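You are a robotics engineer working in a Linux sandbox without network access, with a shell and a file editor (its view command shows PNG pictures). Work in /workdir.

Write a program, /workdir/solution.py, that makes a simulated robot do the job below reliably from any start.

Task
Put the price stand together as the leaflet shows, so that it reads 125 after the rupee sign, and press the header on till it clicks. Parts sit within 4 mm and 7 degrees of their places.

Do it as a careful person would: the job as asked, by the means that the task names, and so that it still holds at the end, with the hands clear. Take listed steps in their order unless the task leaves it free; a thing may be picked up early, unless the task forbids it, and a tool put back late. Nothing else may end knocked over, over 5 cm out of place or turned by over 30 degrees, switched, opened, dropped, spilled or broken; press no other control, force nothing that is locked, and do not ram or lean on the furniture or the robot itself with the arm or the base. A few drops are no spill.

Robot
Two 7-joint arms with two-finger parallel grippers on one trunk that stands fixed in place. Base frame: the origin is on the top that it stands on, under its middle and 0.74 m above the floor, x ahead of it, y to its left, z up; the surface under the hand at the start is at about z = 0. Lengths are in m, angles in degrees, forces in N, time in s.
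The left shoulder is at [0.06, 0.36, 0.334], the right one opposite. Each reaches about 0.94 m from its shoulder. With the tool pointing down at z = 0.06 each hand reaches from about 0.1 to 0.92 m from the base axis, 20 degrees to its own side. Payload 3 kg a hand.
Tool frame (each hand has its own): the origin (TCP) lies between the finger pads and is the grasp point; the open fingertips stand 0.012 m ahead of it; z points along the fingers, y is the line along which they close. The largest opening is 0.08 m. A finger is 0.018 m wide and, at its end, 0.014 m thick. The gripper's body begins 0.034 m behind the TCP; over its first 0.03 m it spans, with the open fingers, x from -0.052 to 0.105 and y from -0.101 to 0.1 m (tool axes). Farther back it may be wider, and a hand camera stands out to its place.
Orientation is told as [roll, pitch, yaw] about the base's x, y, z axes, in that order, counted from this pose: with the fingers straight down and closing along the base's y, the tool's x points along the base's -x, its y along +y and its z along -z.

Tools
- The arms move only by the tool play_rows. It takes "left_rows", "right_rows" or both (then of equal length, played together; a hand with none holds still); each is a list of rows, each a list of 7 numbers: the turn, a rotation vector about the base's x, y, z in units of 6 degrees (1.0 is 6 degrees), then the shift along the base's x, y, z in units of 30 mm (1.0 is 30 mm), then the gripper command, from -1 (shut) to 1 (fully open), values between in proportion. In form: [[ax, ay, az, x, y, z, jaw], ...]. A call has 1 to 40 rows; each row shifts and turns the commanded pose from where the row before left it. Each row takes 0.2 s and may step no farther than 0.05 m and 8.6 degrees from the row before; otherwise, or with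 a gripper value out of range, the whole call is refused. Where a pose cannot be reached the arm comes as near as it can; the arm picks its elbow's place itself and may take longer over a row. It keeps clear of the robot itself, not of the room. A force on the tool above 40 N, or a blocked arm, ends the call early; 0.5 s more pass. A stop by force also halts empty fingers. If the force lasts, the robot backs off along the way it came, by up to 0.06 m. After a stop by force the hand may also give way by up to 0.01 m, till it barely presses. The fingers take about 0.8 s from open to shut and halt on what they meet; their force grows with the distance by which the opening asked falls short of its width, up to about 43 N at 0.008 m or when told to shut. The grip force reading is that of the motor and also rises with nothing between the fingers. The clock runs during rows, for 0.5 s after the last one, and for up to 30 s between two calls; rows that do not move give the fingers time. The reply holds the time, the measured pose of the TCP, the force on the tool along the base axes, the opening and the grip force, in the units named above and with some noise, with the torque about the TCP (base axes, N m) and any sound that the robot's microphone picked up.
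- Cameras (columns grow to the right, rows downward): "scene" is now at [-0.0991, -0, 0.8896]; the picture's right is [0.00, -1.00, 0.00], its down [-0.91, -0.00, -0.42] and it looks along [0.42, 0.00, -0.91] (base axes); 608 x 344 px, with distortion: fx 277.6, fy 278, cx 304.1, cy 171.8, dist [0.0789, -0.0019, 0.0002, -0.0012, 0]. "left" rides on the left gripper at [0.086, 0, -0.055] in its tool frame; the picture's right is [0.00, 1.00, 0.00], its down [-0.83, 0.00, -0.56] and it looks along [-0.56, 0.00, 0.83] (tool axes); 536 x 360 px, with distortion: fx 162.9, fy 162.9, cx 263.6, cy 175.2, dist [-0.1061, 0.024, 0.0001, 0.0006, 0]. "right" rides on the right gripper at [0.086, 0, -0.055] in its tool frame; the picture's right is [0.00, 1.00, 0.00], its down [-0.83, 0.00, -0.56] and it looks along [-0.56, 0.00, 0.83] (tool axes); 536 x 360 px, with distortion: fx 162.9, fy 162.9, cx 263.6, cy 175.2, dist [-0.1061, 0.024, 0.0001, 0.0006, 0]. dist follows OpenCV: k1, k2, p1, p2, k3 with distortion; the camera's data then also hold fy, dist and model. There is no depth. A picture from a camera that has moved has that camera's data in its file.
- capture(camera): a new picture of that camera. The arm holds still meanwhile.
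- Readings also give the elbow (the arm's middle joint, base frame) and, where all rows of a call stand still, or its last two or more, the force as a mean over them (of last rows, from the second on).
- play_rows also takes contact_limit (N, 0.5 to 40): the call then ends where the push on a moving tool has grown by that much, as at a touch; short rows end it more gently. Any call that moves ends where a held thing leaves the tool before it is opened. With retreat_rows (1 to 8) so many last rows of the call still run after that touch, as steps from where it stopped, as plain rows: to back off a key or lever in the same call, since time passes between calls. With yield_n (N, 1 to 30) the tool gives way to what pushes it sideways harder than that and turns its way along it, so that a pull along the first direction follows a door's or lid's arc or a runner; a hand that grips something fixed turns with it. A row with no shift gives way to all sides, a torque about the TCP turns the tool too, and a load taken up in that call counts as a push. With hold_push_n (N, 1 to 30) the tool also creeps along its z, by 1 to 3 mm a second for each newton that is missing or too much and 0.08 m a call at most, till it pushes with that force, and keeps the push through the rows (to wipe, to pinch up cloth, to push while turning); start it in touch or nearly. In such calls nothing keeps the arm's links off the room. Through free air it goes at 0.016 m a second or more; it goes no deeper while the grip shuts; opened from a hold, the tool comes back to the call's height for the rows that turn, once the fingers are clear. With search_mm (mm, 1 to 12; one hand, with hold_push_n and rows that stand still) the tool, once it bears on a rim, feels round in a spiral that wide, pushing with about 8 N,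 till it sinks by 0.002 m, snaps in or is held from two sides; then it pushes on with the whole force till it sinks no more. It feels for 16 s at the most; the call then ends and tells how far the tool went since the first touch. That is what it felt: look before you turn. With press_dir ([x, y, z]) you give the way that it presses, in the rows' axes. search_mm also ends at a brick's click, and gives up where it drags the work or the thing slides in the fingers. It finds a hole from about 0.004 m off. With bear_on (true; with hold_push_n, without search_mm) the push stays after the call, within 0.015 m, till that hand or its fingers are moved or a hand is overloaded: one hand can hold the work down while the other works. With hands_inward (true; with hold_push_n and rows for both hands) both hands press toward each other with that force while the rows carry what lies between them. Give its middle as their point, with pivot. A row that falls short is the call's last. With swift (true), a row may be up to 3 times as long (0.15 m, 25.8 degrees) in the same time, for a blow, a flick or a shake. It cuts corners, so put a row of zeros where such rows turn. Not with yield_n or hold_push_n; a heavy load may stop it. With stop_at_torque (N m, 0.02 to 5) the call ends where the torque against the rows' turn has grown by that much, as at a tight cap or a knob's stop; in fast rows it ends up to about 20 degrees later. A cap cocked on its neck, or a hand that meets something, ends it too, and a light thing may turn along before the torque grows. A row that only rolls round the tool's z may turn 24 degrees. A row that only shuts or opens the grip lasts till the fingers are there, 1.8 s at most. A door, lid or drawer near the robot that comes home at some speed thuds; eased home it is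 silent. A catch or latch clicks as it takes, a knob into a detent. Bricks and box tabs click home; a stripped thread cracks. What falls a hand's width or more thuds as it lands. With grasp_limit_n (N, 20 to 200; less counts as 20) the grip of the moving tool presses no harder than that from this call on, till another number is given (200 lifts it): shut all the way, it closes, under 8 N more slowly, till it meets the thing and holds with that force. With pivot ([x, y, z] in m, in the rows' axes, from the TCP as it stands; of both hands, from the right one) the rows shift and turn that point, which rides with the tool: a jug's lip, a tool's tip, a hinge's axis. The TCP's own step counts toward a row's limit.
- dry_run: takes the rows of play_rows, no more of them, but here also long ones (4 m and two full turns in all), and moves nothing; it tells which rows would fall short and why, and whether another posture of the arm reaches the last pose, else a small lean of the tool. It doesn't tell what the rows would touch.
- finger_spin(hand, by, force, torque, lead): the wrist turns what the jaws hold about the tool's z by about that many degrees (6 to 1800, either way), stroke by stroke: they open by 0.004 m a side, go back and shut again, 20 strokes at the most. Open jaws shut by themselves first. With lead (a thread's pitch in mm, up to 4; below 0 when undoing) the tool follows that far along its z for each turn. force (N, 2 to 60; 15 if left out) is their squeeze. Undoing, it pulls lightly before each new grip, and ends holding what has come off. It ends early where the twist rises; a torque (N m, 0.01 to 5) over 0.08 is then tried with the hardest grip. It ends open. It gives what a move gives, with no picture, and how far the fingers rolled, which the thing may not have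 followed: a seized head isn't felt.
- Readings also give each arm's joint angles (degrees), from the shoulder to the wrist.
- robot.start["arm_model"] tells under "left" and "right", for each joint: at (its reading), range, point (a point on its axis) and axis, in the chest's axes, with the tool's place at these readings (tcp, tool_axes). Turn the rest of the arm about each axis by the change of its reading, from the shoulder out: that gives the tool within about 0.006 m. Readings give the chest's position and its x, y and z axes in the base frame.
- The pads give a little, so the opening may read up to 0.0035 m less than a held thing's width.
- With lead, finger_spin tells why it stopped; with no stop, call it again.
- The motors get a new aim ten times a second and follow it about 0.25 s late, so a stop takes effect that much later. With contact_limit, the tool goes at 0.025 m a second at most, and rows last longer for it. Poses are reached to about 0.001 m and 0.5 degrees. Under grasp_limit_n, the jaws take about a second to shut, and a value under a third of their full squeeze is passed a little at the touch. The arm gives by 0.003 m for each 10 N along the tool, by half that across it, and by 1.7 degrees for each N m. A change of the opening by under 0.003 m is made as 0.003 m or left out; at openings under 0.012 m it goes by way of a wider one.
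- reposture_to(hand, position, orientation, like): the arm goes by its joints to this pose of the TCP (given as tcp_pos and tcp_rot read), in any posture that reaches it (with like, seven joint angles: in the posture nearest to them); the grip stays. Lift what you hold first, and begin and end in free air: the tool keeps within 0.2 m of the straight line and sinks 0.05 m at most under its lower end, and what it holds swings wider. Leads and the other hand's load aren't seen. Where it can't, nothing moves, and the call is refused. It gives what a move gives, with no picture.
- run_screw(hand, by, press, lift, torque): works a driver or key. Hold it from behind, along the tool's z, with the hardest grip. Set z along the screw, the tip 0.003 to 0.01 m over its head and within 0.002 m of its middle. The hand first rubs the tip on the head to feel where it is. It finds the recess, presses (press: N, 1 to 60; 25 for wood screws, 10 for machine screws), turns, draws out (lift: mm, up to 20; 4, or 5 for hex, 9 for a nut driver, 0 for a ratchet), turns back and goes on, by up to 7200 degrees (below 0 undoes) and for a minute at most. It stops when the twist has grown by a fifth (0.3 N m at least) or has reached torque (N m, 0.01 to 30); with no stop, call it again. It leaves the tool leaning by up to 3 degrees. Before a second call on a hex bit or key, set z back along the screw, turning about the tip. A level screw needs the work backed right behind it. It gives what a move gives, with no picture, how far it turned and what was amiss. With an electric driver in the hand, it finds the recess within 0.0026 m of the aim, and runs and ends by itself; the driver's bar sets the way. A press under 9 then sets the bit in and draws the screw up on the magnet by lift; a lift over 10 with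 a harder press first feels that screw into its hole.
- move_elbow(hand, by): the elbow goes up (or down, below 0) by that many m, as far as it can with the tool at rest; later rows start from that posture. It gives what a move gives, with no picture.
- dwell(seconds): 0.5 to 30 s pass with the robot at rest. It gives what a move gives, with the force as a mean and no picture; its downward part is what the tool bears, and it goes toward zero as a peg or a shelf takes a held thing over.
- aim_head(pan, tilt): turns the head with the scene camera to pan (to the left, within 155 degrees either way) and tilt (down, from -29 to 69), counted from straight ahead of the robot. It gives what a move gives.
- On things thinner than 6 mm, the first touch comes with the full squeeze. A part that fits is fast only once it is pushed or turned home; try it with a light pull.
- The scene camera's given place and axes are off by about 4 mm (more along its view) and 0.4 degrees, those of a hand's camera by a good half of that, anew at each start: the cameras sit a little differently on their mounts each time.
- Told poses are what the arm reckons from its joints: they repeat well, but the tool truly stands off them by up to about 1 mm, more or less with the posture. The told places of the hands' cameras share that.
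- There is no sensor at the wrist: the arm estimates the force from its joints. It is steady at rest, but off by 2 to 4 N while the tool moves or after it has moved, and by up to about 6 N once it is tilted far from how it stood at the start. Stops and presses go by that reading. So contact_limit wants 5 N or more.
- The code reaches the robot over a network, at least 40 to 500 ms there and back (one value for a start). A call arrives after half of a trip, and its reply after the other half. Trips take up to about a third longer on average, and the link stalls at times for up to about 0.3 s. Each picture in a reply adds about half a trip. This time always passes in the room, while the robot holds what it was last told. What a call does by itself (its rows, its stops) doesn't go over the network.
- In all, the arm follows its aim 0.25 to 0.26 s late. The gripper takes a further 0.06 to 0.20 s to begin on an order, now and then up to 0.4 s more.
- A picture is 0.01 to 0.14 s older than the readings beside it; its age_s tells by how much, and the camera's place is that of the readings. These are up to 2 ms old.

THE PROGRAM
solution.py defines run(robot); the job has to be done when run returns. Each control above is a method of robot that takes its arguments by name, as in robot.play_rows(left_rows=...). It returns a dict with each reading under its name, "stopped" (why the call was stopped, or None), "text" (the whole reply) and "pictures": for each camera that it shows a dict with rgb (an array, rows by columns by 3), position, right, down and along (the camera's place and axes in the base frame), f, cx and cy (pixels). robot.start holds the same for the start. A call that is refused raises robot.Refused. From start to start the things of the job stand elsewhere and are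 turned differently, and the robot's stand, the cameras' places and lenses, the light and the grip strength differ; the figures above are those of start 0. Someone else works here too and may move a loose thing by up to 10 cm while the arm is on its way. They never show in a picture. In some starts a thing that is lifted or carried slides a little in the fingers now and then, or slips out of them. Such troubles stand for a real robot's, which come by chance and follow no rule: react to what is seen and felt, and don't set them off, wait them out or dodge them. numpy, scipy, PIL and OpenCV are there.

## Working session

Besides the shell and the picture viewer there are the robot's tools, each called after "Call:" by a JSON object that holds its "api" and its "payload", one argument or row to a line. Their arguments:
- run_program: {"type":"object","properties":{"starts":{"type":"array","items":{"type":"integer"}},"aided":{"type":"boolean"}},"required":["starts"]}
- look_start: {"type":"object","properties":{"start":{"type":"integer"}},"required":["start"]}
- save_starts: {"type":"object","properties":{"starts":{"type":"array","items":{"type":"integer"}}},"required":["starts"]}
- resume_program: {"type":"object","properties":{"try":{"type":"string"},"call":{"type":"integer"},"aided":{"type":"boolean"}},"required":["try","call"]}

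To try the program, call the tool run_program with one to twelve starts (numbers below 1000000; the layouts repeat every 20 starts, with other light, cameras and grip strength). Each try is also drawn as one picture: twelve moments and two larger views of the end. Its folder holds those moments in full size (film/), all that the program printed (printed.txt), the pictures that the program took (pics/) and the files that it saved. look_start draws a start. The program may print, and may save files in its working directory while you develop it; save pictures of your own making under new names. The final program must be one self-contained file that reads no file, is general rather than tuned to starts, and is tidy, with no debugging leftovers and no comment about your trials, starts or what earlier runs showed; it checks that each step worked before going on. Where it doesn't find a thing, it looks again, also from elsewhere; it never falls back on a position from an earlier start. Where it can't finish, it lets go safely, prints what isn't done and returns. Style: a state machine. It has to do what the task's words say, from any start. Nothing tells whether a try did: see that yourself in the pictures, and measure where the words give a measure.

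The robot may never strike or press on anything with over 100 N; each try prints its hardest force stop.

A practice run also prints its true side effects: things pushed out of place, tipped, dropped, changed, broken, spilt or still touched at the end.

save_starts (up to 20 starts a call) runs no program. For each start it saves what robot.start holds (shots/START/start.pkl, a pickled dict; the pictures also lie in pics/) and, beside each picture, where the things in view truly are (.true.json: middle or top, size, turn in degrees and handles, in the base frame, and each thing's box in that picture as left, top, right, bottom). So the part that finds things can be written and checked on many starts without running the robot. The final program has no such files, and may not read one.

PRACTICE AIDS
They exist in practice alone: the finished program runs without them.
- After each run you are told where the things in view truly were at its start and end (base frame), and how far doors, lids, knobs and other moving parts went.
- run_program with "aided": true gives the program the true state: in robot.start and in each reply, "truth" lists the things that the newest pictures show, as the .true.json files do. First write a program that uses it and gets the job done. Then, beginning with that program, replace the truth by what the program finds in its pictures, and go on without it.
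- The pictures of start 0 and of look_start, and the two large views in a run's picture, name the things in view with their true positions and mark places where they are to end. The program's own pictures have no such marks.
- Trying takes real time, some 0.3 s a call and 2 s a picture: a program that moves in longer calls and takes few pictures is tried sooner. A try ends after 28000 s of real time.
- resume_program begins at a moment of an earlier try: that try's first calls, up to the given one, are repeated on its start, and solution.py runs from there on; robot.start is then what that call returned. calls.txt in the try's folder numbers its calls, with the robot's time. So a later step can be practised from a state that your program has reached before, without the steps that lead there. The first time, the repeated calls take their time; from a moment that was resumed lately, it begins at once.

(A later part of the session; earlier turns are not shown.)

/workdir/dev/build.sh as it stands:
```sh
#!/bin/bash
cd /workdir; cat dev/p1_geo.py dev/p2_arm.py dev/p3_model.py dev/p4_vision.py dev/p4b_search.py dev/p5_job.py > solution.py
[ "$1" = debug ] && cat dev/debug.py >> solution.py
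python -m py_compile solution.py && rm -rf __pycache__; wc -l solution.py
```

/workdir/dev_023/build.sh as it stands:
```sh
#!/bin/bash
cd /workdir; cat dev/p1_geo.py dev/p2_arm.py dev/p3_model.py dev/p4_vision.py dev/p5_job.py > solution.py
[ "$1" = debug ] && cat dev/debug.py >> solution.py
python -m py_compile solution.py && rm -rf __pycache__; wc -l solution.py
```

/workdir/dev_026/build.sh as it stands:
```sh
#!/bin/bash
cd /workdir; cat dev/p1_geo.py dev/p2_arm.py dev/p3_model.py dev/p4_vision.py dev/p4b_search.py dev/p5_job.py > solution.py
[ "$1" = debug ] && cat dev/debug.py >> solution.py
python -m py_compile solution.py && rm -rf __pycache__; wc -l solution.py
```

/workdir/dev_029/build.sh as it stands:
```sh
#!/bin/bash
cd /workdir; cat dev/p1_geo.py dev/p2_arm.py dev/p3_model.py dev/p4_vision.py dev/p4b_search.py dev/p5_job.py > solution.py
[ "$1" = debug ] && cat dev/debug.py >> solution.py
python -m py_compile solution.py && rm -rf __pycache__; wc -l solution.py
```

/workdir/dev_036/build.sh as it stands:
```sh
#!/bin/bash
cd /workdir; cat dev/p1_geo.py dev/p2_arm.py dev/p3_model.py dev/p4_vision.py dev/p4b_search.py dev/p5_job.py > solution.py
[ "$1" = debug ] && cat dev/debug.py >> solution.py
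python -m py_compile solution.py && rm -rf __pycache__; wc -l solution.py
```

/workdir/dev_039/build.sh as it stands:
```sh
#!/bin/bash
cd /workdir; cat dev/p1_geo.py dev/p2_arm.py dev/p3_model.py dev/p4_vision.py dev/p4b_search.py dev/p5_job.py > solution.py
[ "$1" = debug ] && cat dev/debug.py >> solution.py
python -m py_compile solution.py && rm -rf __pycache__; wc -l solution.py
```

Call:
{"api": "run_program", "payload": {
  "starts": [300,301,302,303,304,305,306,307,308,309]
}}

```text
start 300: the program ran to its end; ended at 580 s after 338 calls; force stops 0; side effects: none; picture: runs/039_start300/film.png
truly, at the start (base frame, m): price stand foot middle [0.293, 0.029, 0.023], turned -23.0 degrees; square stem middle [0.213, 0.269, 0.049], turned -83.0 degrees; price frame middle [0.345, 0.285, 0.057], turned -83.0 degrees; rupee sign tile middle [0.235, -0.211, 0.043], turned -102.0 degrees; figure one tile middle [0.289, -0.289, 0.065], turned -102.0 degrees; figure two tile middle [0.317, -0.164, 0.065], turned -102.0 degrees; figure five tile middle [0.249, -0.149, 0.043], turned -102.0 degrees; offer header middle [0.271, 0.276, 0.053], turned -83.0 degrees; price stand leaflet middle [0.502, 0.03, 0.133], turned -90.0 degrees; figure three tile middle [0.303, -0.226, 0.065], turned -102.0 degrees; tile holder middle [0.269, -0.219, 0.02], turned -102.0 degrees; figure seven tile middle [0.221, -0.274, 0.043], turned -102.0 degrees; parts holder middle [0.281, 0.277, 0.017], turned -83.0 degrees
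truly, at the end (base frame, m): price stand foot middle [0.293, 0.029, 0.023], turned -23.0 degrees; square stem middle [0.293, 0.029, 0.057], turned -113.0 degrees; price frame middle [0.293, 0.029, 0.118], turned -113.0 degrees; rupee sign tile middle [0.322, 0.096, 0.142], turned -113.0 degrees; figure one tile middle [0.302, 0.052, 0.142], turned -113.0 degrees; figure two tile middle [0.283, 0.007, 0.142], turned -113.0 degrees; figure five tile middle [0.265, -0.037, 0.142], turned -113.0 degrees; offer header middle [0.293, 0.029, 0.192], turned -113.0 degrees; price stand leaflet middle [0.502, 0.03, 0.133], turned -90.0 degrees; parts holder middle [0.281, 0.277, 0.017], turned -83.0 degrees; figure three tile middle [0.303, -0.226, 0.065], turned -102.0 degrees; tile holder middle [0.269, -0.219, 0.02], turned -102.0 degrees; figure seven tile middle [0.221, -0.274, 0.043], turned -102.0 degrees
Done: the stand reads rupee 1 2 5

start 301: the program ran to its end; ended at 663 s after 475 calls; force stops 0; side effects: none; picture: runs/039_start301/film.png
truly, at the start (base frame, m): price stand foot middle [0.28, 0.079, 0.023], turned 134.0 degrees; square stem middle [0.264, 0.323, 0.049], turned -85.0 degrees; price frame middle [0.396, 0.335, 0.057], turned -85.0 degrees; rupee sign tile middle [0.281, -0.16, 0.043], turned -93.0 degrees; figure one tile middle [0.347, -0.228, 0.065], turned -93.0 degrees; figure two tile middle [0.354, -0.1, 0.065], turned -93.0 degrees; figure five tile middle [0.284, -0.097, 0.043], turned -93.0 degrees; offer header middle [0.322, 0.328, 0.053], turned -85.0 degrees; figure three tile middle [0.35, -0.164, 0.065], turned -93.0 degrees; price stand leaflet middle [0.582, 0.102, 0.133], turned -91.0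 degrees; tile holder middle [0.315, -0.162, 0.02], turned -93.0 degrees; figure seven tile middle [0.277, -0.224, 0.043], turned -93.0 degrees; parts holder middle [0.332, 0.329, 0.017], turned -85.0 degrees
truly, at the end (base frame, m): price stand foot middle [0.28, 0.079, 0.023], turned 134.0 degrees; square stem middle [0.28, 0.079, 0.057], turned -136.0 degrees; price frame middle [0.28, 0.079, 0.118], turned -136.0 degrees; rupee sign tile middle [0.332, 0.128, 0.142], turned -136.0 degrees; figure one tile middle [0.298, 0.095, 0.142], turned -136.0 degrees; figure two tile middle [0.263, 0.062, 0.142], turned -136.0 degrees; figure five tile middle [0.228, 0.029, 0.142], turned -136.0 degrees; offer header middle [0.28, 0.079, 0.192], turned -136.0 degrees; parts holder middle [0.332, 0.329, 0.017], turned -85.0 degrees; figure three tile middle [0.351, -0.164, 0.065], turned -93.0 degrees; price stand leaflet middle [0.582, 0.102, 0.133], turned -91.0 degrees; tile holder middle [0.316, -0.162, 0.02], turned -93.0 degrees
Done: the stand reads rupee 1 2 5

start 302: the program ran to its end; ended at 571 s after 398 calls; force stops 0; side effects: none; picture: runs/039_start302/film.png
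truly, at the start (base frame, m): price stand foot middle [0.226, 0.0, 0.023], turned 168.0 degrees; square stem middle [0.164, 0.261, 0.049], turned -93.0 degrees; price frame middle [0.296, 0.255, 0.057], turned -93.0 degrees; rupee sign tile middle [0.178, -0.209, 0.043], turned -91.0 degrees; figure one tile middle [0.248, -0.273, 0.065], turned -91.0 degrees; figure two tile middle [0.249, -0.145, 0.065], turned -91.0 degrees; figure five tile middle [0.179, -0.145, 0.043], turned -91.0 degrees; offer header middle [0.222, 0.258, 0.053], turned -93.0 degrees; price stand leaflet middle [0.473, -0.008, 0.133], turned -94.0 degrees; figure three tile middle [0.248, -0.209, 0.065], turned -91.0 degrees
truly, at the end (base frame, m): price stand foot middle [0.262, 0.021, 0.023], turned 168.0 degrees; square stem middle [0.262, 0.021, 0.057], turned -102.0 degrees; price frame middle [0.262, 0.022, 0.118], turned -102.0 degrees; rupee sign tile middle [0.277, 0.092, 0.142], turned -102.0 degrees; figure one tile middle [0.267, 0.045, 0.142], turned -102.0 degrees; figure two tile middle [0.257, -0.002, 0.142], turned -102.0 degrees; figure five tile middle [0.247, -0.049, 0.142], turned -102.0 degrees; offer header middle [0.262, 0.022, 0.192], turned -102.0 degrees; figure three tile middle [0.248, -0.209, 0.065], turned -91.0 degrees; price stand leaflet middle [0.473, -0.008, 0.133], turned -94.0 degrees; parts holder middle [0.273, 0.258, 0.017], turned -93.0 degrees; tile holder middle [0.213, -0.209, 0.02], turned -91.0 degrees; figure seven tile middle [0.178, -0.273, 0.043], turned -91.0 degrees
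Done: the stand reads rupee 1 2 5

start 303: the program ran to its end; ended at 491 s after 342 calls; force stops 0; side effects: none; picture: runs/039_start303/film.png
truly, at the start (base frame, m): price stand foot middle [0.356, 0.098, 0.023], turned 89.0 degrees; square stem middle [0.266, 0.308, 0.049], turned -95.0 degrees; price frame middle [0.398, 0.297, 0.057], turned -95.0 degrees; rupee sign tile middle [0.281, -0.162, 0.043], turned -93.0 degrees; figure one tile middle [0.347, -0.23, 0.065], turned -93.0 degrees; figure two tile middle [0.355, -0.103, 0.065], turned -93.0 degrees; figure five tile middle [0.285, -0.098, 0.043], turned -93.0 degrees; offer header middle [0.324, 0.303, 0.053], turned -95.0 degrees; price stand leaflet middle [0.587, 0.153, 0.133], turned -81.0 degrees; parts holder middle [0.334, 0.303, 0.017], turned -95.0 degrees; figure three tile middle [0.351, -0.166, 0.065], turned -93.0 degrees; tile holder middle [0.316, -0.164, 0.02], turned -93.0 degrees; figure seven tile middle [0.277, -0.226, 0.043], turned -93.0 degrees
truly, at the end (base frame, m): price stand foot middle [0.357, 0.097, 0.023], turned 89.0 degrees; square stem middle [0.357, 0.097, 0.057], turned -91.0 degrees; price frame middle [0.357, 0.097, 0.118], turned -91.0 degrees; rupee sign tile middle [0.358, 0.17, 0.142], turned -91.0 degrees; figure one tile middle [0.357, 0.121, 0.142], turned -91.0 degrees; figure two tile middle [0.357, 0.074, 0.142], turned -91.0 degrees; figure five tile middle [0.356, 0.025, 0.142], turned -91.0 degrees; offer header middle [0.357, 0.097, 0.192], turned -91.0 degrees; parts holder middle [0.333, 0.303, 0.017], turned -95.0 degrees; figure three tile middle [0.351, -0.166, 0.065], turned -93.0 degrees; price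 stand leaflet middle [0.587, 0.153, 0.133], turned -81.0 degrees; tile holder middle [0.316, -0.164, 0.02], turned -93.0 degrees; figure seven tile middle [0.277, -0.226, 0.043], turned -93.0 degrees
Done: the stand reads rupee 1 2 5

start 304: the program ran to its end; ended at 847 s after 495 calls; force stops 0; side effects: none; picture: runs/039_start304/film.png
truly, at the start (base frame, m): price stand foot middle [0.302, 0.027, 0.023], turned -63.0 degrees; square stem middle [0.263, 0.298, 0.049], turned -87.0 degrees; price frame middle [0.396, 0.305, 0.057], turned -87.0 degrees; rupee sign tile middle [0.29, -0.205, 0.043], turned -90.0 degrees; figure one tile middle [0.36, -0.269, 0.065], turned -90.0 degrees; figure two tile middle [0.36, -0.141, 0.065], turned -90.0 degrees; figure five tile middle [0.29, -0.141, 0.043], turned -90.0 degrees; offer header middle [0.321, 0.301, 0.053], turned -87.0 degrees; price stand leaflet middle [0.559, 0.112, 0.133], turned -94.0 degrees; figure three tile middle [0.36, -0.205, 0.065], turned -90.0 degrees; parts holder middle [0.331, 0.302, 0.017], turned -87.0 degrees; tile holder middle [0.325, -0.205, 0.02], turned -90.0 degrees; figure seven tile middle [0.29, -0.269, 0.043], turned -90.0 degrees
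truly, at the end (base frame, m): price stand foot middle [0.302, 0.027, 0.023], turned -63.0 degrees; square stem middle [0.302, 0.027, 0.057], turned -63.0 degrees; price frame middle [0.302, 0.027, 0.118], turned -62.0 degrees; rupee sign tile middle [0.268, 0.091, 0.142], turned -62.0 degrees; figure one tile middle [0.29, 0.049, 0.142], turned -62.0 degrees; figure two tile middle [0.312, 0.006, 0.142], turned -62.0 degrees; figure five tile middle [0.335, -0.036, 0.142], turned -62.0 degrees; offer header middle [0.302, 0.027, 0.192], turned -62.0 degrees; figure three tile middle [0.36, -0.205, 0.065], turned -90.0 degrees; tile holder middle [0.325, -0.205, 0.02], turned -90.0 degrees; figure seven tile middle [0.29, -0.269, 0.043], turned -90.0 degrees; price stand leaflet middle [0.559, 0.112, 0.133], turned -94.0 degrees; parts holder middle [0.331, 0.302, 0.017], turned -87.0 degrees
Done: the stand reads rupee 1 2 5

start 305: the program ran to its end; ended at 444 s after 345 calls; force stops 0; side effects: none; picture: runs/039_start305/film.png
truly, at the start (base frame, m): price stand foot middle [0.289, 0.059, 0.023], turned 36.0 degrees; square stem middle [0.217, 0.325, 0.049], turned -83.0 degrees; price frame middle [0.349, 0.34, 0.057], turned -83.0 degrees; rupee sign tile middle [0.23, -0.156, 0.043], turned -94.0 degrees; figure one tile middle [0.296, -0.225, 0.065], turned -94.0 degrees; figure two tile middle [0.304, -0.097, 0.065], turned -94.0 degrees; figure five tile middle [0.234, -0.092, 0.043], turned -94.0 degrees; offer header middle [0.275, 0.332, 0.053], turned -83.0 degrees; price stand leaflet middle [0.531, 0.049, 0.133], turned -91.0 degrees; figure three tile middle [0.3, -0.161, 0.065], turned -94.0 degrees;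 tile holder middle [0.265, -0.158, 0.02], turned -94.0 degrees; figure seven tile middle [0.226, -0.22, 0.043], turned -94.0 degrees; parts holder middle [0.285, 0.333, 0.017], turned -83.0 degrees
truly, at the end (base frame, m): price stand foot middle [0.289, 0.059, 0.023], turned 36.0 degrees; square stem middle [0.289, 0.059, 0.057], turned -144.0 degrees; price frame middle [0.289, 0.059, 0.118], turned -144.0 degrees; rupee sign tile middle [0.347, 0.102, 0.142], turned -143.0 degrees; figure one tile middle [0.308, 0.074, 0.142], turned -144.0 degrees; figure two tile middle [0.27, 0.046, 0.142], turned -144.0 degrees; figure five tile middle [0.231, 0.016, 0.142], turned -143.0 degrees; offer header middle [0.289, 0.059, 0.192], turned -143.0 degrees; parts holder middle [0.285, 0.333, 0.017], turned -83.0 degrees; price stand leaflet middle [0.531, 0.049, 0.133], turned -91.0 degrees; figure three tile middle [0.3, -0.161, 0.065], turned -94.0 degrees; tile holder middle [0.265, -0.158, 0.02], turned -94.0 degrees; figure seven tile middle [0.226, -0.22, 0.043], turned -94.0 degrees
Done: the stand reads rupee 1 2 5

start 306: the program ran to its end; ended at 520 s after 362 calls; force stops 0; side effects: none; picture: runs/039_start306/film.png
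truly, at the start (base frame, m): price stand foot middle [0.318, 0.035, 0.023], turned -12.0 degrees; square stem middle [0.216, 0.259, 0.049], turned -85.0 degrees; price frame middle [0.348, 0.269, 0.057], turned -85.0 degrees; rupee sign tile middle [0.238, -0.206, 0.043], turned -88.0 degrees; figure one tile middle [0.311, -0.267, 0.065], turned -88.0 degrees; figure two tile middle [0.306, -0.139, 0.065], turned -88.0 degrees; figure five tile middle [0.236, -0.142, 0.043], turned -88.0 degrees; offer header middle [0.273, 0.263, 0.053], turned -85.0 degrees; price stand leaflet middle [0.526, 0.019, 0.133], turned -88.0 degrees; figure three tile middle [0.308, -0.203, 0.065], turned -88.0 degrees; tile holder middle [0.273, -0.204, 0.02], turned -88.0 degrees; figure seven tile middle [0.241, -0.269, 0.043], turned -88.0 degrees; parts holder middle [0.283, 0.264, 0.017], turned -85.0 degrees
truly, at the end (base frame, m): price stand foot middle [0.318, 0.035, 0.023], turned -12.0 degrees; square stem middle [0.318, 0.035, 0.057], turned -102.0 degrees; price frame middle [0.317, 0.036, 0.118], turned -103.0 degrees; rupee sign tile middle [0.333, 0.107, 0.142], turned -103.0 degrees; figure one tile middle [0.322, 0.06, 0.142], turned -103.0 degrees; figure two tile middle [0.312, 0.012, 0.142], turned -103.0 degrees; figure five tile middle [0.301, -0.035, 0.142], turned -103.0 degrees; offer header middle [0.317, 0.036, 0.192], turned -103.0 degrees; price stand leaflet middle [0.526, 0.019, 0.133], turned -88.0 degrees; figure three tile middle [0.308, -0.203, 0.065], turned -88.0 degrees; parts holder middle [0.282, 0.264, 0.017], turned -85.0 degrees; tile holder middle [0.273, -0.204, 0.02], turned -88.0 degrees; figure seven tile middle [0.241, -0.269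, 0.043], turned -88.0 degrees
Done: the stand reads rupee 1 2 5

start 307: the program ran to its end; ended at 474 s after 354 calls; force stops 0; side effects: none; picture: runs/039_start307/film.png
truly, at the start (base frame, m): price stand foot middle [0.314, 0.045, 0.023], turned -75.0 degrees; price frame middle [0.395, 0.305, 0.057], turned -90.0 degrees; rupee sign tile middle [0.293, -0.161, 0.043], turned -89.0 degrees; figure one tile middle [0.364, -0.224, 0.065], turned -89.0 degrees; figure two tile middle [0.361, -0.096, 0.065], turned -89.0 degrees; figure five tile middle [0.291, -0.097, 0.043], turned -89.0 degrees; offer header middle [0.32, 0.305, 0.053], turned -90.0 degrees; price stand leaflet middle [0.588, 0.018, 0.133], turned -83.0 degrees; parts holder middle [0.33, 0.305, 0.017], turned -90.0 degrees; figure three tile middle [0.363, -0.16, 0.065], turned -89.0 degrees; tile holder middle [0.328, -0.16, 0.02], turned -89.0 degrees; figure seven tile middle [0.294, -0.225, 0.043], turned -89.0 degrees
truly, at the end (base frame, m): price stand foot middle [0.314, 0.045, 0.023], turned -75.0 degrees; square stem middle [0.314, 0.045, 0.057], turned -165.0 degrees; price frame middle [0.314, 0.045, 0.118], turned -75.0 degrees; rupee sign tile middle [0.295, 0.115, 0.142], turned -74.0 degrees; figure one tile middle [0.308, 0.069, 0.142], turned -75.0 degrees; figure two tile middle [0.321, 0.023, 0.142], turned -75.0 degrees; figure five tile middle [0.333, -0.025, 0.142], turned -75.0 degrees; offer header middle [0.314, 0.045, 0.192], turned -75.0 degrees; figure three tile middle [0.363, -0.16, 0.065], turned -89.0 degrees; tile holder middle [0.328, -0.16, 0.02], turned -89.0 degrees; figure seven tile middle [0.294, -0.225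, 0.043], turned -89.0 degrees; price stand leaflet middle [0.588, 0.018, 0.133], turned -83.0 degrees; parts holder middle [0.33, 0.305, 0.017], turned -90.0 degrees
Done: the stand reads rupee 1 2 5

start 308: the program ran to its end; ended at 510 s after 372 calls; force stops 0; side effects: none; picture: runs/039_start308/film.png
truly, at the start (base frame, m): price stand foot middle [0.303, -0.032, 0.023], turned 158.0 degrees; square stem middle [0.263, 0.234, 0.049], turned -77.0 degrees; price frame middle [0.392, 0.265, 0.057], turned -77.0 degrees; rupee sign tile middle [0.291, -0.259, 0.043], turned -83.0 degrees; figure one tile middle [0.368, -0.314, 0.065], turned -83.0 degrees; figure two tile middle [0.353, -0.187, 0.065], turned -83.0 degrees; figure five tile middle [0.283, -0.196, 0.043], turned -83.0 degrees; offer header middle [0.32, 0.248, 0.053], turned -77.0 degrees; figure three tile middle [0.36, -0.251, 0.065], turned -83.0 degrees; price stand leaflet middle [0.566, -0.057, 0.133], turned -90.0 degrees; figure seven tile middle [0.299, -0.323, 0.043], turned -83.0 degrees; tile holder middle [0.326, -0.255, 0.02], turned -83.0 degrees; parts holder middle [0.329, 0.25, 0.017], turned -77.0 degrees
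truly, at the end (base frame, m): price stand foot middle [0.303, 0.01, 0.023], turned 158.0 degrees; square stem middle [0.303, 0.01, 0.057], turned -112.0 degrees; price frame middle [0.303, 0.01, 0.118], turned -112.0 degrees; rupee sign tile middle [0.33, 0.078, 0.142], turned -112.0 degrees; figure one tile middle [0.312, 0.033, 0.142], turned -112.0 degrees; figure two tile middle [0.294, -0.012, 0.142], turned -112.0 degrees; figure five tile middle [0.276, -0.056, 0.142], turned -112.0 degrees; offer header middle [0.303, 0.01, 0.192], turned -112.0 degrees; parts holder middle [0.329, 0.25, 0.017], turned -77.0 degrees; figure three tile middle [0.36, -0.251, 0.065], turned -83.0 degrees; price stand leaflet middle [0.566, -0.057, 0.133], turned -90.0 degrees; tile holder middle [0.326, -0.255, 0.02], turned -83.0 degrees; figure seven tile middle [0.299, -0.323, 0.043], turned -83.0 degrees
Done: the stand reads rupee 1 2 5

start 309: the program ran to its end; ended at 423 s after 319 calls; force stops 0; side effects: none; picture: runs/039_start309/film.png
truly, at the start (base frame, m): price stand foot middle [0.263, 0.1, 0.023], turned 21.0 degrees; square stem middle [0.258, 0.354, 0.049], turned -94.0 degrees; price frame middle [0.39, 0.345, 0.057], turned -94.0 degrees; rupee sign tile middle [0.295, -0.108, 0.043], turned -86.0 degrees; figure one tile middle [0.369, -0.167, 0.065], turned -86.0 degrees; figure two tile middle [0.361, -0.039, 0.065], turned -86.0 degrees; figure five tile middle [0.291, -0.044, 0.043], turned -86.0 degrees; offer header middle [0.316, 0.35, 0.053], turned -94.0 degrees; price stand leaflet middle [0.583, 0.22, 0.133], turned -84.0 degrees; parts holder middle [0.326, 0.349, 0.017], turned -94.0 degrees; figure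 three tile middle [0.365, -0.103, 0.065], turned -86.0 degrees; tile holder middle [0.33, -0.105, 0.02], turned -86.0 degrees; figure seven tile middle [0.3, -0.172, 0.043], turned -86.0 degrees
truly, at the end (base frame, m): price stand foot middle [0.263, 0.1, 0.023], turned 21.0 degrees; square stem middle [0.263, 0.1, 0.057], turned -69.0 degrees; price frame middle [0.263, 0.1, 0.118], turned -69.0 degrees; rupee sign tile middle [0.238, 0.167, 0.142], turned -69.0 degrees; figure one tile middle [0.255, 0.122, 0.142], turned -69.0 degrees; figure two tile middle [0.272, 0.077, 0.142], turned -68.0 degrees; figure five tile middle [0.29, 0.032, 0.142], turned -68.0 degrees; offer header middle [0.263, 0.1, 0.192], turned -69.0 degrees; figure three tile middle [0.366, -0.103, 0.065], turned -86.0 degrees; tile holder middle [0.331, -0.105, 0.02], turned -86.0 degrees; figure seven tile middle [0.3, -0.171, 0.043], turned -86.0 degrees; parts holder middle [0.326, 0.349, 0.017], turned -94.0 degrees; price stand leaflet middle [0.583, 0.22, 0.133], turned -84.0 degrees
Done: the stand reads rupee 1 2 5
```

```bash
cd /workdir; ls runs/039_start304 runs/039_start304/film; tail -22 runs/039_start304/calls.txt | cut -c1-200; grep -ci "snap\|click" runs/039_*/calls.txt | tr '\n' ' '; echo; grep -i "left the tool\|thud" runs/039_*/calls.txt | cut -c1-220
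```

```text
runs/039_start304:
calls.txt
film
film.png
pics
printed.txt
solution.py

runs/039_start304/film:
00_0s.png
01_38s.png
02_78s.png
03_100s.png
04_140s.png
05_197s.png
06_277s.png
07_385s.png
08_531s.png
09_621s.png
10_726s.png
11_847s.png
474 808.8 s play_rows
475 810.5 s play_rows
476 811.1 s capture
477 813.5 s play_rows
478 814.8 s play_rows
479 816.0 s play_rows
480 817.3 s play_rows
481 821.9 s play_rows
482 825.8 s play_rows
483 827.2 s play_rows
484 829.4 s play_rows
485 831.2 s play_rows
486 831.7 s capture
487 833.7 s play_rows
488 834.2 s capture
489 836.9 s play_rows
490 837.6 s dry_run
491 841.2 s play_rows
492 841.7 s capture
493 843.4 s play_rows
494 843.9 s capture
495 846.3 s play_rows
runs/039_start300/calls.txt:0 runs/039_start301/calls.txt:0 runs/039_start302/calls.txt:0 runs/039_start303/calls.txt:0 runs/039_start304/calls.txt:0 runs/039_start305/calls.txt:0 runs/039_start306/calls.txt:0 runs/039_start307/calls.txt:0 runs/039_start308/calls.txt:0 runs/039_start309/calls.txt:0 
```

View /workdir/runs/039_start304/film.png

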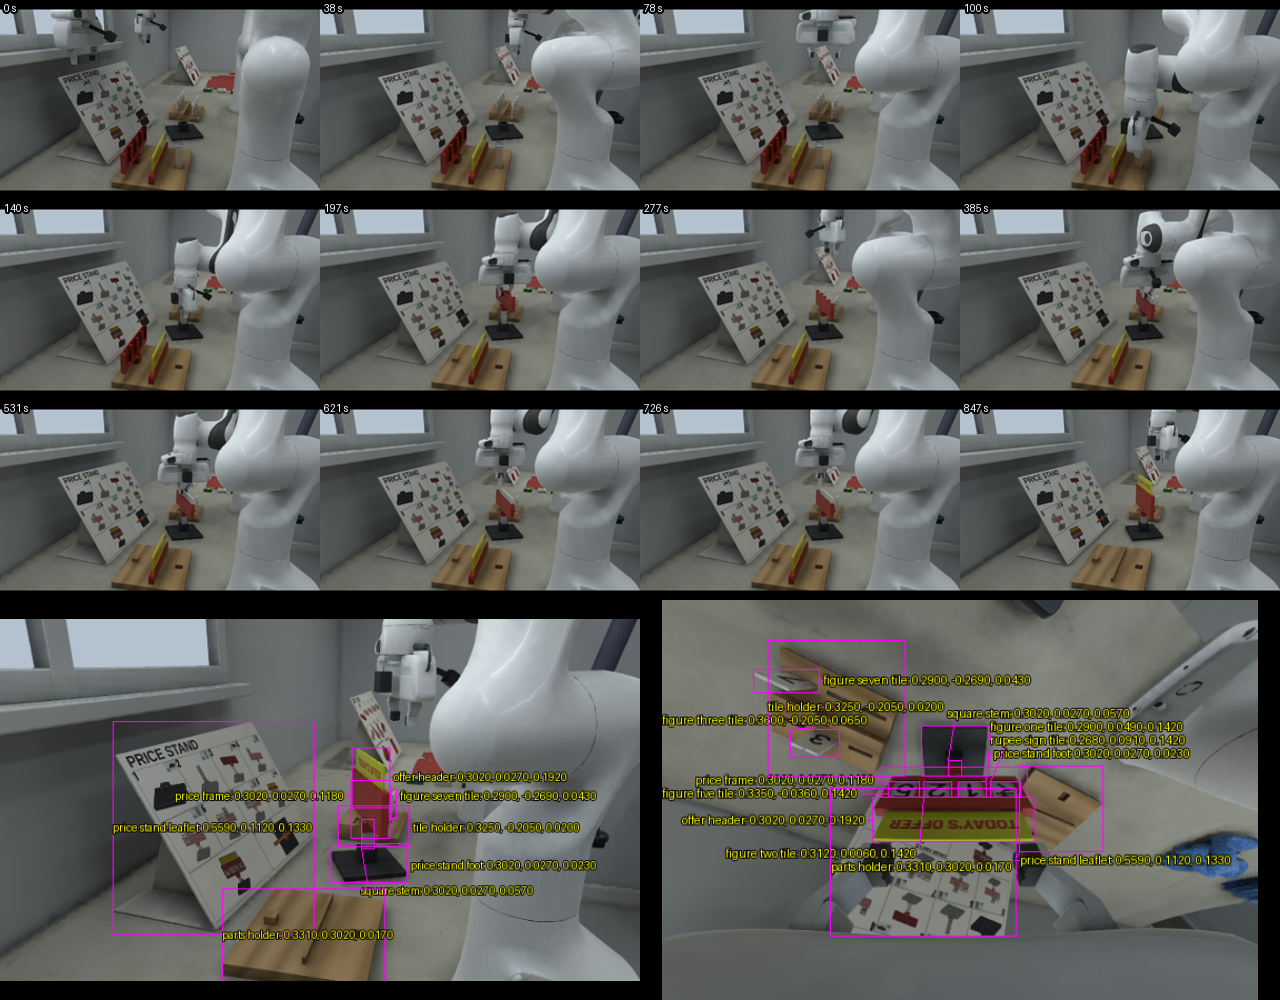

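```bash
cd /workdir; for s in 304 301; do awk '{printf "%s", substr($4,1,1)=="p" ? "." : substr($4,1,1)} $4=="dry_run"{printf "(%d:%d)", $1,$2}' runs/039_start$s/calls.txt | fold -w 200; echo; done; dev/build.sh debug
```

```text
...rrr.c.c.c.cd(15:32).c.c...rrrrr.c.c.c.cd(36:84).c.c.c....c..d(50:109).c.c.c..c...........c.c.d(75:151).c.c.c...c..d(88:173).c.c.c..c...........c..c.c..c.......c.c...rrrrr.c.c.c.cd(144:277).c.c.c...
c..d(157:298).c.c.c..c........c.c.d(179:336).c.c.c...c..d(192:357).c.c.c..c.........c.c...rrrrr.c.c.c.cd(230:432).c.c.c...c..d(243:453).c.c.c..c...c..c.c..c.........c..c.c..c.............c.c.d(300:542
).c.c.c...c..d(313:562).c.c.c..c..c..c.c..c......c..c.c..c........c..c.c..c........c..c.c..c....c..c.c..c...c..c.c..c.....c..c.c..c.........c..c.c..c..........c.c.d(454:776).c.c.c...c..d(467:798).c.c.
c..c.........c.c.d(490:837).c.c.
...rrr.c.c.c.cd(15:29).c.c...rrrrr.c.c.c.cd(36:75).c.c.c...c..d(49:92).c.c.c..c.......c.c.d(70:122).c.c.c...c..d(83:139).c.c.c..c........c.c...rrrrr.c.c.c.cd(120:204).c.c.c........c..d(138:226).c.c.c.
.c..c.c..c..........c.c.d(170:267).c.c.c...c..d(183:284).c.c.c..c............c.c.d(209:320).c.c.c......c..d(225:339).c.c.c..c........c..c.c..c..........c..c.c..c..........c.c.d(285:413).c.c.c...c..d(2
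98:429).c.c.c..c...c..c.c..c..c..c.c..c......c..c.c..c..c..c.c..c.............c..c.c..c......c..c.c..c...........c....c.c...rrrrr.c.c.c.cd(429:601).c.c.c.....c..d(444:620).c.c.c..c............c.c.d(47
0:656).c.c.
1974 solution.py
```

Call:
{"api": "run_program", "payload": {
  "starts": [304,301],
  "aided": true
}}

```text
start 304: the program ran to its end; ended at 1007 s after 599 calls; force stops 0; side effects: none; picture: runs/040_start304/film.png
truly, at the start (base frame, m): price stand foot middle [0.302, 0.027, 0.023], turned -63.0 degrees; square stem middle [0.263, 0.298, 0.049], turned -87.0 degrees; price frame middle [0.396, 0.305, 0.057], turned -87.0 degrees; rupee sign tile middle [0.29, -0.205, 0.043], turned -90.0 degrees; figure one tile middle [0.36, -0.269, 0.065], turned -90.0 degrees; figure two tile middle [0.36, -0.141, 0.065], turned -90.0 degrees; figure five tile middle [0.29, -0.141, 0.043], turned -90.0 degrees; offer header middle [0.321, 0.301, 0.053], turned -87.0 degrees; price stand leaflet middle [0.559, 0.112, 0.133], turned -94.0 degrees; figure three tile middle [0.36, -0.205, 0.065], turned -90.0 degrees; parts holder middle [0.331, 0.302, 0.017], turned -87.0 degrees; tile holder middle [0.325, -0.205, 0.02], turned -90.0 degrees; figure seven tile middle [0.29, -0.269, 0.043], turned -90.0 degrees
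truly, at the end (base frame, m): price stand foot middle [0.302, 0.027, 0.023], turned -63.0 degrees; square stem middle [0.302, 0.027, 0.057], turned -63.0 degrees; price frame middle [0.302, 0.027, 0.118], turned -62.0 degrees; rupee sign tile middle [0.268, 0.091, 0.142], turned -62.0 degrees; figure one tile middle [0.29, 0.048, 0.142], turned -62.0 degrees; figure two tile middle [0.312, 0.006, 0.142], turned -62.0 degrees; figure five tile middle [0.335, -0.036, 0.142], turned -62.0 degrees; offer header middle [0.302, 0.027, 0.192], turned -63.0 degrees; figure three tile middle [0.36, -0.205, 0.065], turned -90.0 degrees; tile holder middle [0.325, -0.205, 0.02], turned -90.0 degrees; figure seven tile middle [0.29, -0.269, 0.043], turned -90.0 degrees; price stand leaflet middle [0.559, 0.112, 0.133], turned -94.0 degrees; parts holder middle [0.33, 0.302, 0.017], turned -87.0 degrees
Done: the stand reads rupee 1 2 5

start 301: the program ran to its end; ended at 555 s after 378 calls; force stops 0; side effects: none; picture: runs/040_start301/film.png
truly, at the start (base frame, m): price stand foot middle [0.28, 0.079, 0.023], turned 134.0 degrees; square stem middle [0.264, 0.323, 0.049], turned -85.0 degrees; price frame middle [0.396, 0.335, 0.057], turned -85.0 degrees; rupee sign tile middle [0.281, -0.16, 0.043], turned -93.0 degrees; figure one tile middle [0.347, -0.228, 0.065], turned -93.0 degrees; figure two tile middle [0.354, -0.1, 0.065], turned -93.0 degrees; figure five tile middle [0.284, -0.097, 0.043], turned -93.0 degrees; offer header middle [0.322, 0.328, 0.053], turned -85.0 degrees; figure three tile middle [0.35, -0.164, 0.065], turned -93.0 degrees; price stand leaflet middle [0.582, 0.102, 0.133], turned -91.0 degrees; tile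 holder middle [0.315, -0.162, 0.02], turned -93.0 degrees; figure seven tile middle [0.277, -0.224, 0.043], turned -93.0 degrees; parts holder middle [0.332, 0.329, 0.017], turned -85.0 degrees
truly, at the end (base frame, m): price stand foot middle [0.28, 0.079, 0.023], turned 134.0 degrees; square stem middle [0.28, 0.079, 0.057], turned -136.0 degrees; price frame middle [0.28, 0.079, 0.118], turned -136.0 degrees; rupee sign tile middle [0.332, 0.13, 0.142], turned -135.0 degrees; figure one tile middle [0.298, 0.096, 0.142], turned -135.0 degrees; figure two tile middle [0.263, 0.062, 0.142], turned -136.0 degrees; figure five tile middle [0.229, 0.028, 0.142], turned -136.0 degrees; offer header middle [0.28, 0.079, 0.192], turned -135.0 degrees; parts holder middle [0.332, 0.329, 0.017], turned -85.0 degrees; figure three tile middle [0.35, -0.164, 0.065], turned -93.0 degrees; price stand leaflet middle [0.582, 0.102, 0.133], turned -91.0 degrees; tile holder middle [0.315, -0.162, 0.02], turned -93.0 degrees
Done: the stand reads rupee 1 2 5
```

```bash
cd /workdir; for d in runs/040_*; do echo "$d $(grep ' INSERT' $d/log.txt | awk '{print $4}' | uniq -c | tr -d "[]'\n")"; done; grep "INSERT\|home_in\|pushed\|SLIDE\|plan \|noted" runs/040_start304/log.txt | awk '$1>150' | sed -E 's/ +/ /g; s/F=\[[^]]*\]//; s/mount.*//; s/F \[.*//' | cut -c1-100 | head -120
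```

```text
runs/040_start301       1 stem      1 frame      1 rupee      1 1      1 2      3 5      1 header
runs/040_start304       1 stem      1 frame      1 rupee      1 1     11 2      9 5      1 header
152 289.9 INSERT ['rupee'] l h=57.2  w=4.3 D [0.7 0.6 0.2] 
160 301.7 home_in True [0.37 0.14 2.18 0.33 0.19 0.09] 
161 308.9 pushed 6 h=-0.72 over mouth -50.72 
169 319.9 plan l 1 c0.2 [ 0. 0. 66.] y-90 l0 0>0
179 337.4 home_in True [-0.24 -0.09 1.16 0.29 -0.06 -0.14] 
181 339.1 noted [-0.9 0.1 -0.1 -0. 0. 0.1] T[ 0.3 -0.1 -0.4]/-0.4/t0 s0.72
193 358.7 INSERT ['1'] l h=57.1  w=4.3 D [ 0.3 0.5 -0.8] 
201 370.5 home_in True [ 0.01 0.38 1.48 0.16 -0.07 -0.02] 
202 377.6 pushed 6 h=-0.05 over mouth -50.05 
225 423.7 plan r 2 c0.2 [ 0. 0. 66.] y90 l0 0>0
233 439.2 home_in True [ 0.38 0.3 0.62 -0.01 0.04 -0.1 ] 
235 440.8 noted [ 0.7 -0.1 0.1 0.1 -0. 0. ] T[ 0.4 0. -0.2]/0.7/t0 s0.62
247 458.8 INSERT ['2'] r h=56.9  w=4.3 D [-1.5 -1.2 -0.4] 
252 466.6 home_in True [-0.21 0.04 0.28 0.15 0.08 -0.05] 
253 469.1 pushed 6 h=49.59 over mouth -0.41 
262 480.5 INSERT ['2'] r h=57.1  w=4.3 D [-1.8 -1.1 -0.2] 
264 484.7 home_in True [ 0.12 -0.07 1.75 0.08 0.23 0.02] 
265 487.5 pushed 6 h=49.34 over mouth -0.66 
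274 498.9 INSERT ['2'] r h=57.3  w=4.3 D [-1.7 -1.3 -1. ] 
279 506.6 home_in True [ 0.1 -0.03 -0.2 -0.05 -0.06 0.18] 
280 509.2 pushed 6 h=48.60 over mouth -1.40 
289 520.8 INSERT ['2'] r h=56.1  w=4.3 D [-1.2 -1.2 -1.2] 
294 529.0 home_in True [ 0.15 -0.19 0.15 0.32 0.16 -0.19] 
295 531.4 pushed 6 h=49.35 over mouth -0.65 
304 544.2 INSERT ['2'] r h=57.2  w=4.3 D [-2. -0.2 -0.2] 
307 549.6 home_in True [ 0. -0.19 0.03 0.14 0.13 0.01] 
308 552.1 pushed 6 h=49.94 over mouth -0.06 
317 563.6 INSERT ['2'] r h=56.9  w=4.3 D [-1.8 -0.8 -0.4] 
319 567.7 home_in True [-0.03 0.27 1.18 -0.23 -0.01 -0.21] 
320 570.4 pushed 6 h=49.79 over mouth -0.21 
329 581.9 INSERT ['2'] r h=56.9  w=4.3 D [-1.8 -1.8 -0.5] 
331 586.1 home_in True [ 0.09 -0.19 0.81 0.17 0.2 -0.24] 
332 589.1 pushed 6 h=48.71 over mouth -1.29 
341 600.6 INSERT ['2'] r h=56.0  w=4.3 D [-1.9 -1.2 -0.3] 
342 603.6 home_in True [ 0.18 0.14 0.33 0.03 -0.07 0.1 ] 
343 606.1 pushed 6 h=49.53 over mouth -0.47 
352 617.7 INSERT ['2'] r h=56.0  w=4.3 D [-1.7 -0.9 -0.3] 
358 626.9 home_in True [-0.13 0.11 2.19 0.03 0.06 0.11] 
359 629.8 pushed 6 h=48.80 over mouth -1.20 
368 641.1 INSERT ['2'] r h=57.1  w=4.3 D [-2.1 -1.6 -0.2] 
375 651.7 home_in True [-0.23 -0.05 -0.32 -0.02 0.04 -0.16] 
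376 654.1 pushed 6 h=49.40 over mouth -0.60 
385 665.8 INSERT ['2'] r h=58.1  w=4.3 D [-1.9 -0.7 -0.2] 
389 672.6 home_in True [ 0.11 -0.08 0.82 0.09 -0.1 -0.07] 
390 679.9 pushed 6 h=-0.22 over mouth -50.22 
398 690.8 plan r 5 c1.1 [ 0. 0. 66.] y90 l0 0>0
408 706.3 home_in True [ 0.62 0.11 1.94 -0.15 -0.15 0.14] 
410 707.9 noted [ 0.6 -0.3 0.1 0.2 -0. -0. ] T[-0.4 0.6 -0.7]/0.0/t0 s0.84
422 726.7 INSERT ['5'] r h=57.3  w=4.3 D [-1.4 -1.3 -0.4] 
423 729.7 home_in True [-0.11 -0.19 0.12 0.01 0.11 -0.22] 
424 732.2 pushed 6 h=48.20 over mouth -1.80 
433 744.6 INSERT ['5'] r h=57.5  w=4.3 D [-1.4 -1.5 -1.2] 
440 755.0 home_in True [ 0.32 -0.05 0.4 0.07 -0.21 -0.15] 
441 757.9 pushed 6 h=47.97 over mouth -2.03 
450 769.3 INSERT ['5'] r h=57.0  w=4.3 D [-1.2 -1.5 -0.5] 
456 778.5 home_in True [ 0.07 0.17 1.66 0.23 -0.1 -0.15] 
457 781.5 pushed 6 h=47.22 over mouth -2.78 
466 793.0 INSERT ['5'] r h=57.1  w=4.3 D [-2. -1. -0.2] 
469 798.9 home_in True [ 0.2 -0.11 0.1 0.08 -0.06 -0.06] 
470 801.8 pushed 6 h=48.49 over mouth -1.51 
479 813.2 INSERT ['5'] r h=56.3  w=4.3 D [-1.7 0.1 0.5] 
481 817.5 home_in True [ 0.07 0.21 1.71 0.19 -0.12 0.11] 
482 820.5 pushed 6 h=48.80 over mouth -1.20 
491 832.0 INSERT ['5'] r h=57.6  w=4.3 D [-1.8 0. -0. ] 
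495 838.6 home_in True [ 0.19 0.17 1.51 0.01 0.06 -0.04] 
496 841.4 pushed 6 h=48.61 over mouth -1.39 
505 853.0 INSERT ['5'] r h=57.6  w=4.3 D [-2. -0.7 -0.2] 
512 863.7 home_in True [ 0.21 -0.25 0.36 0.19 0.13 -0.05] 
513 866.3 pushed 6 h=48.26 over mouth -1.74 
522 877.9 INSERT ['5'] r h=57.3  w=4.3 D [-1.8 -1.1 0.2] 
530 889.6 home_in True [-0.03 -0.08 1.68 0.04 0.29 -0.32] 
531 892.7 pushed 6 h=48.27 over mouth -1.73 
540 904.3 INSERT ['5'] r h=57.1  w=4.3 D [-2.5 -1. -0.8] 
550 918.6 home_in True [-0.23 0.06 1.62 -0.09 0.07 0.11] 
551 925.5 pushed 6 h=-0.28 over mouth -50.28 
559 936.6 plan r header c0.2 [ 0. 0. 50.] y90 l0 0>0
569 953.3 home_in True [-0.02 0.12 1.2 -0.07 -0.03 0.25] 
571 954.8 noted [ 1.2 -0.2 -0. 0.1 -0. -0. ] T[-0. 0.3 -0.3]/-0.2/t0 s0.89
583 974.2 INSERT ['header'] r h=27.6  w=4.0 D [-2.9 -0.5 0.7] 
584 977.3 home_in True [-0.15 0.05 -0.18 0.05 0.13 -0.13] 
585 981.8 pushed 6 h=1.42 over mouth -18.58 
586 985.8 pushed 25 h=0.22 over mouth -19.78 
```

```bash
cd /workdir && ls && cat dev/build.sh && wc -l dev/p*.py && diff -rq dev dev_039
```

```text
dev
dev_014
dev_015
dev_020
dev_023
dev_024
dev_026
dev_029
dev_036
dev_039
pics
runs
shots
solution.py
start0
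#!/bin/bash
cd /workdir; cat dev/p1_geo.py dev/p2_arm.py dev/p3_model.py dev/p4_vision.py dev/p4b_search.py dev/p5_job.py > solution.py
[ "$1" = debug ] && cat dev/debug.py >> solution.py
python -m py_compile solution.py && rm -rf __pycache__; wc -l solution.py
   99 dev/p1_geo.py
  174 dev/p2_arm.py
  174 dev/p3_model.py
  313 dev/p4_vision.py
  147 dev/p4b_search.py
  953 dev/p5_job.py
   13 dev/pics.py
 1873 total
```

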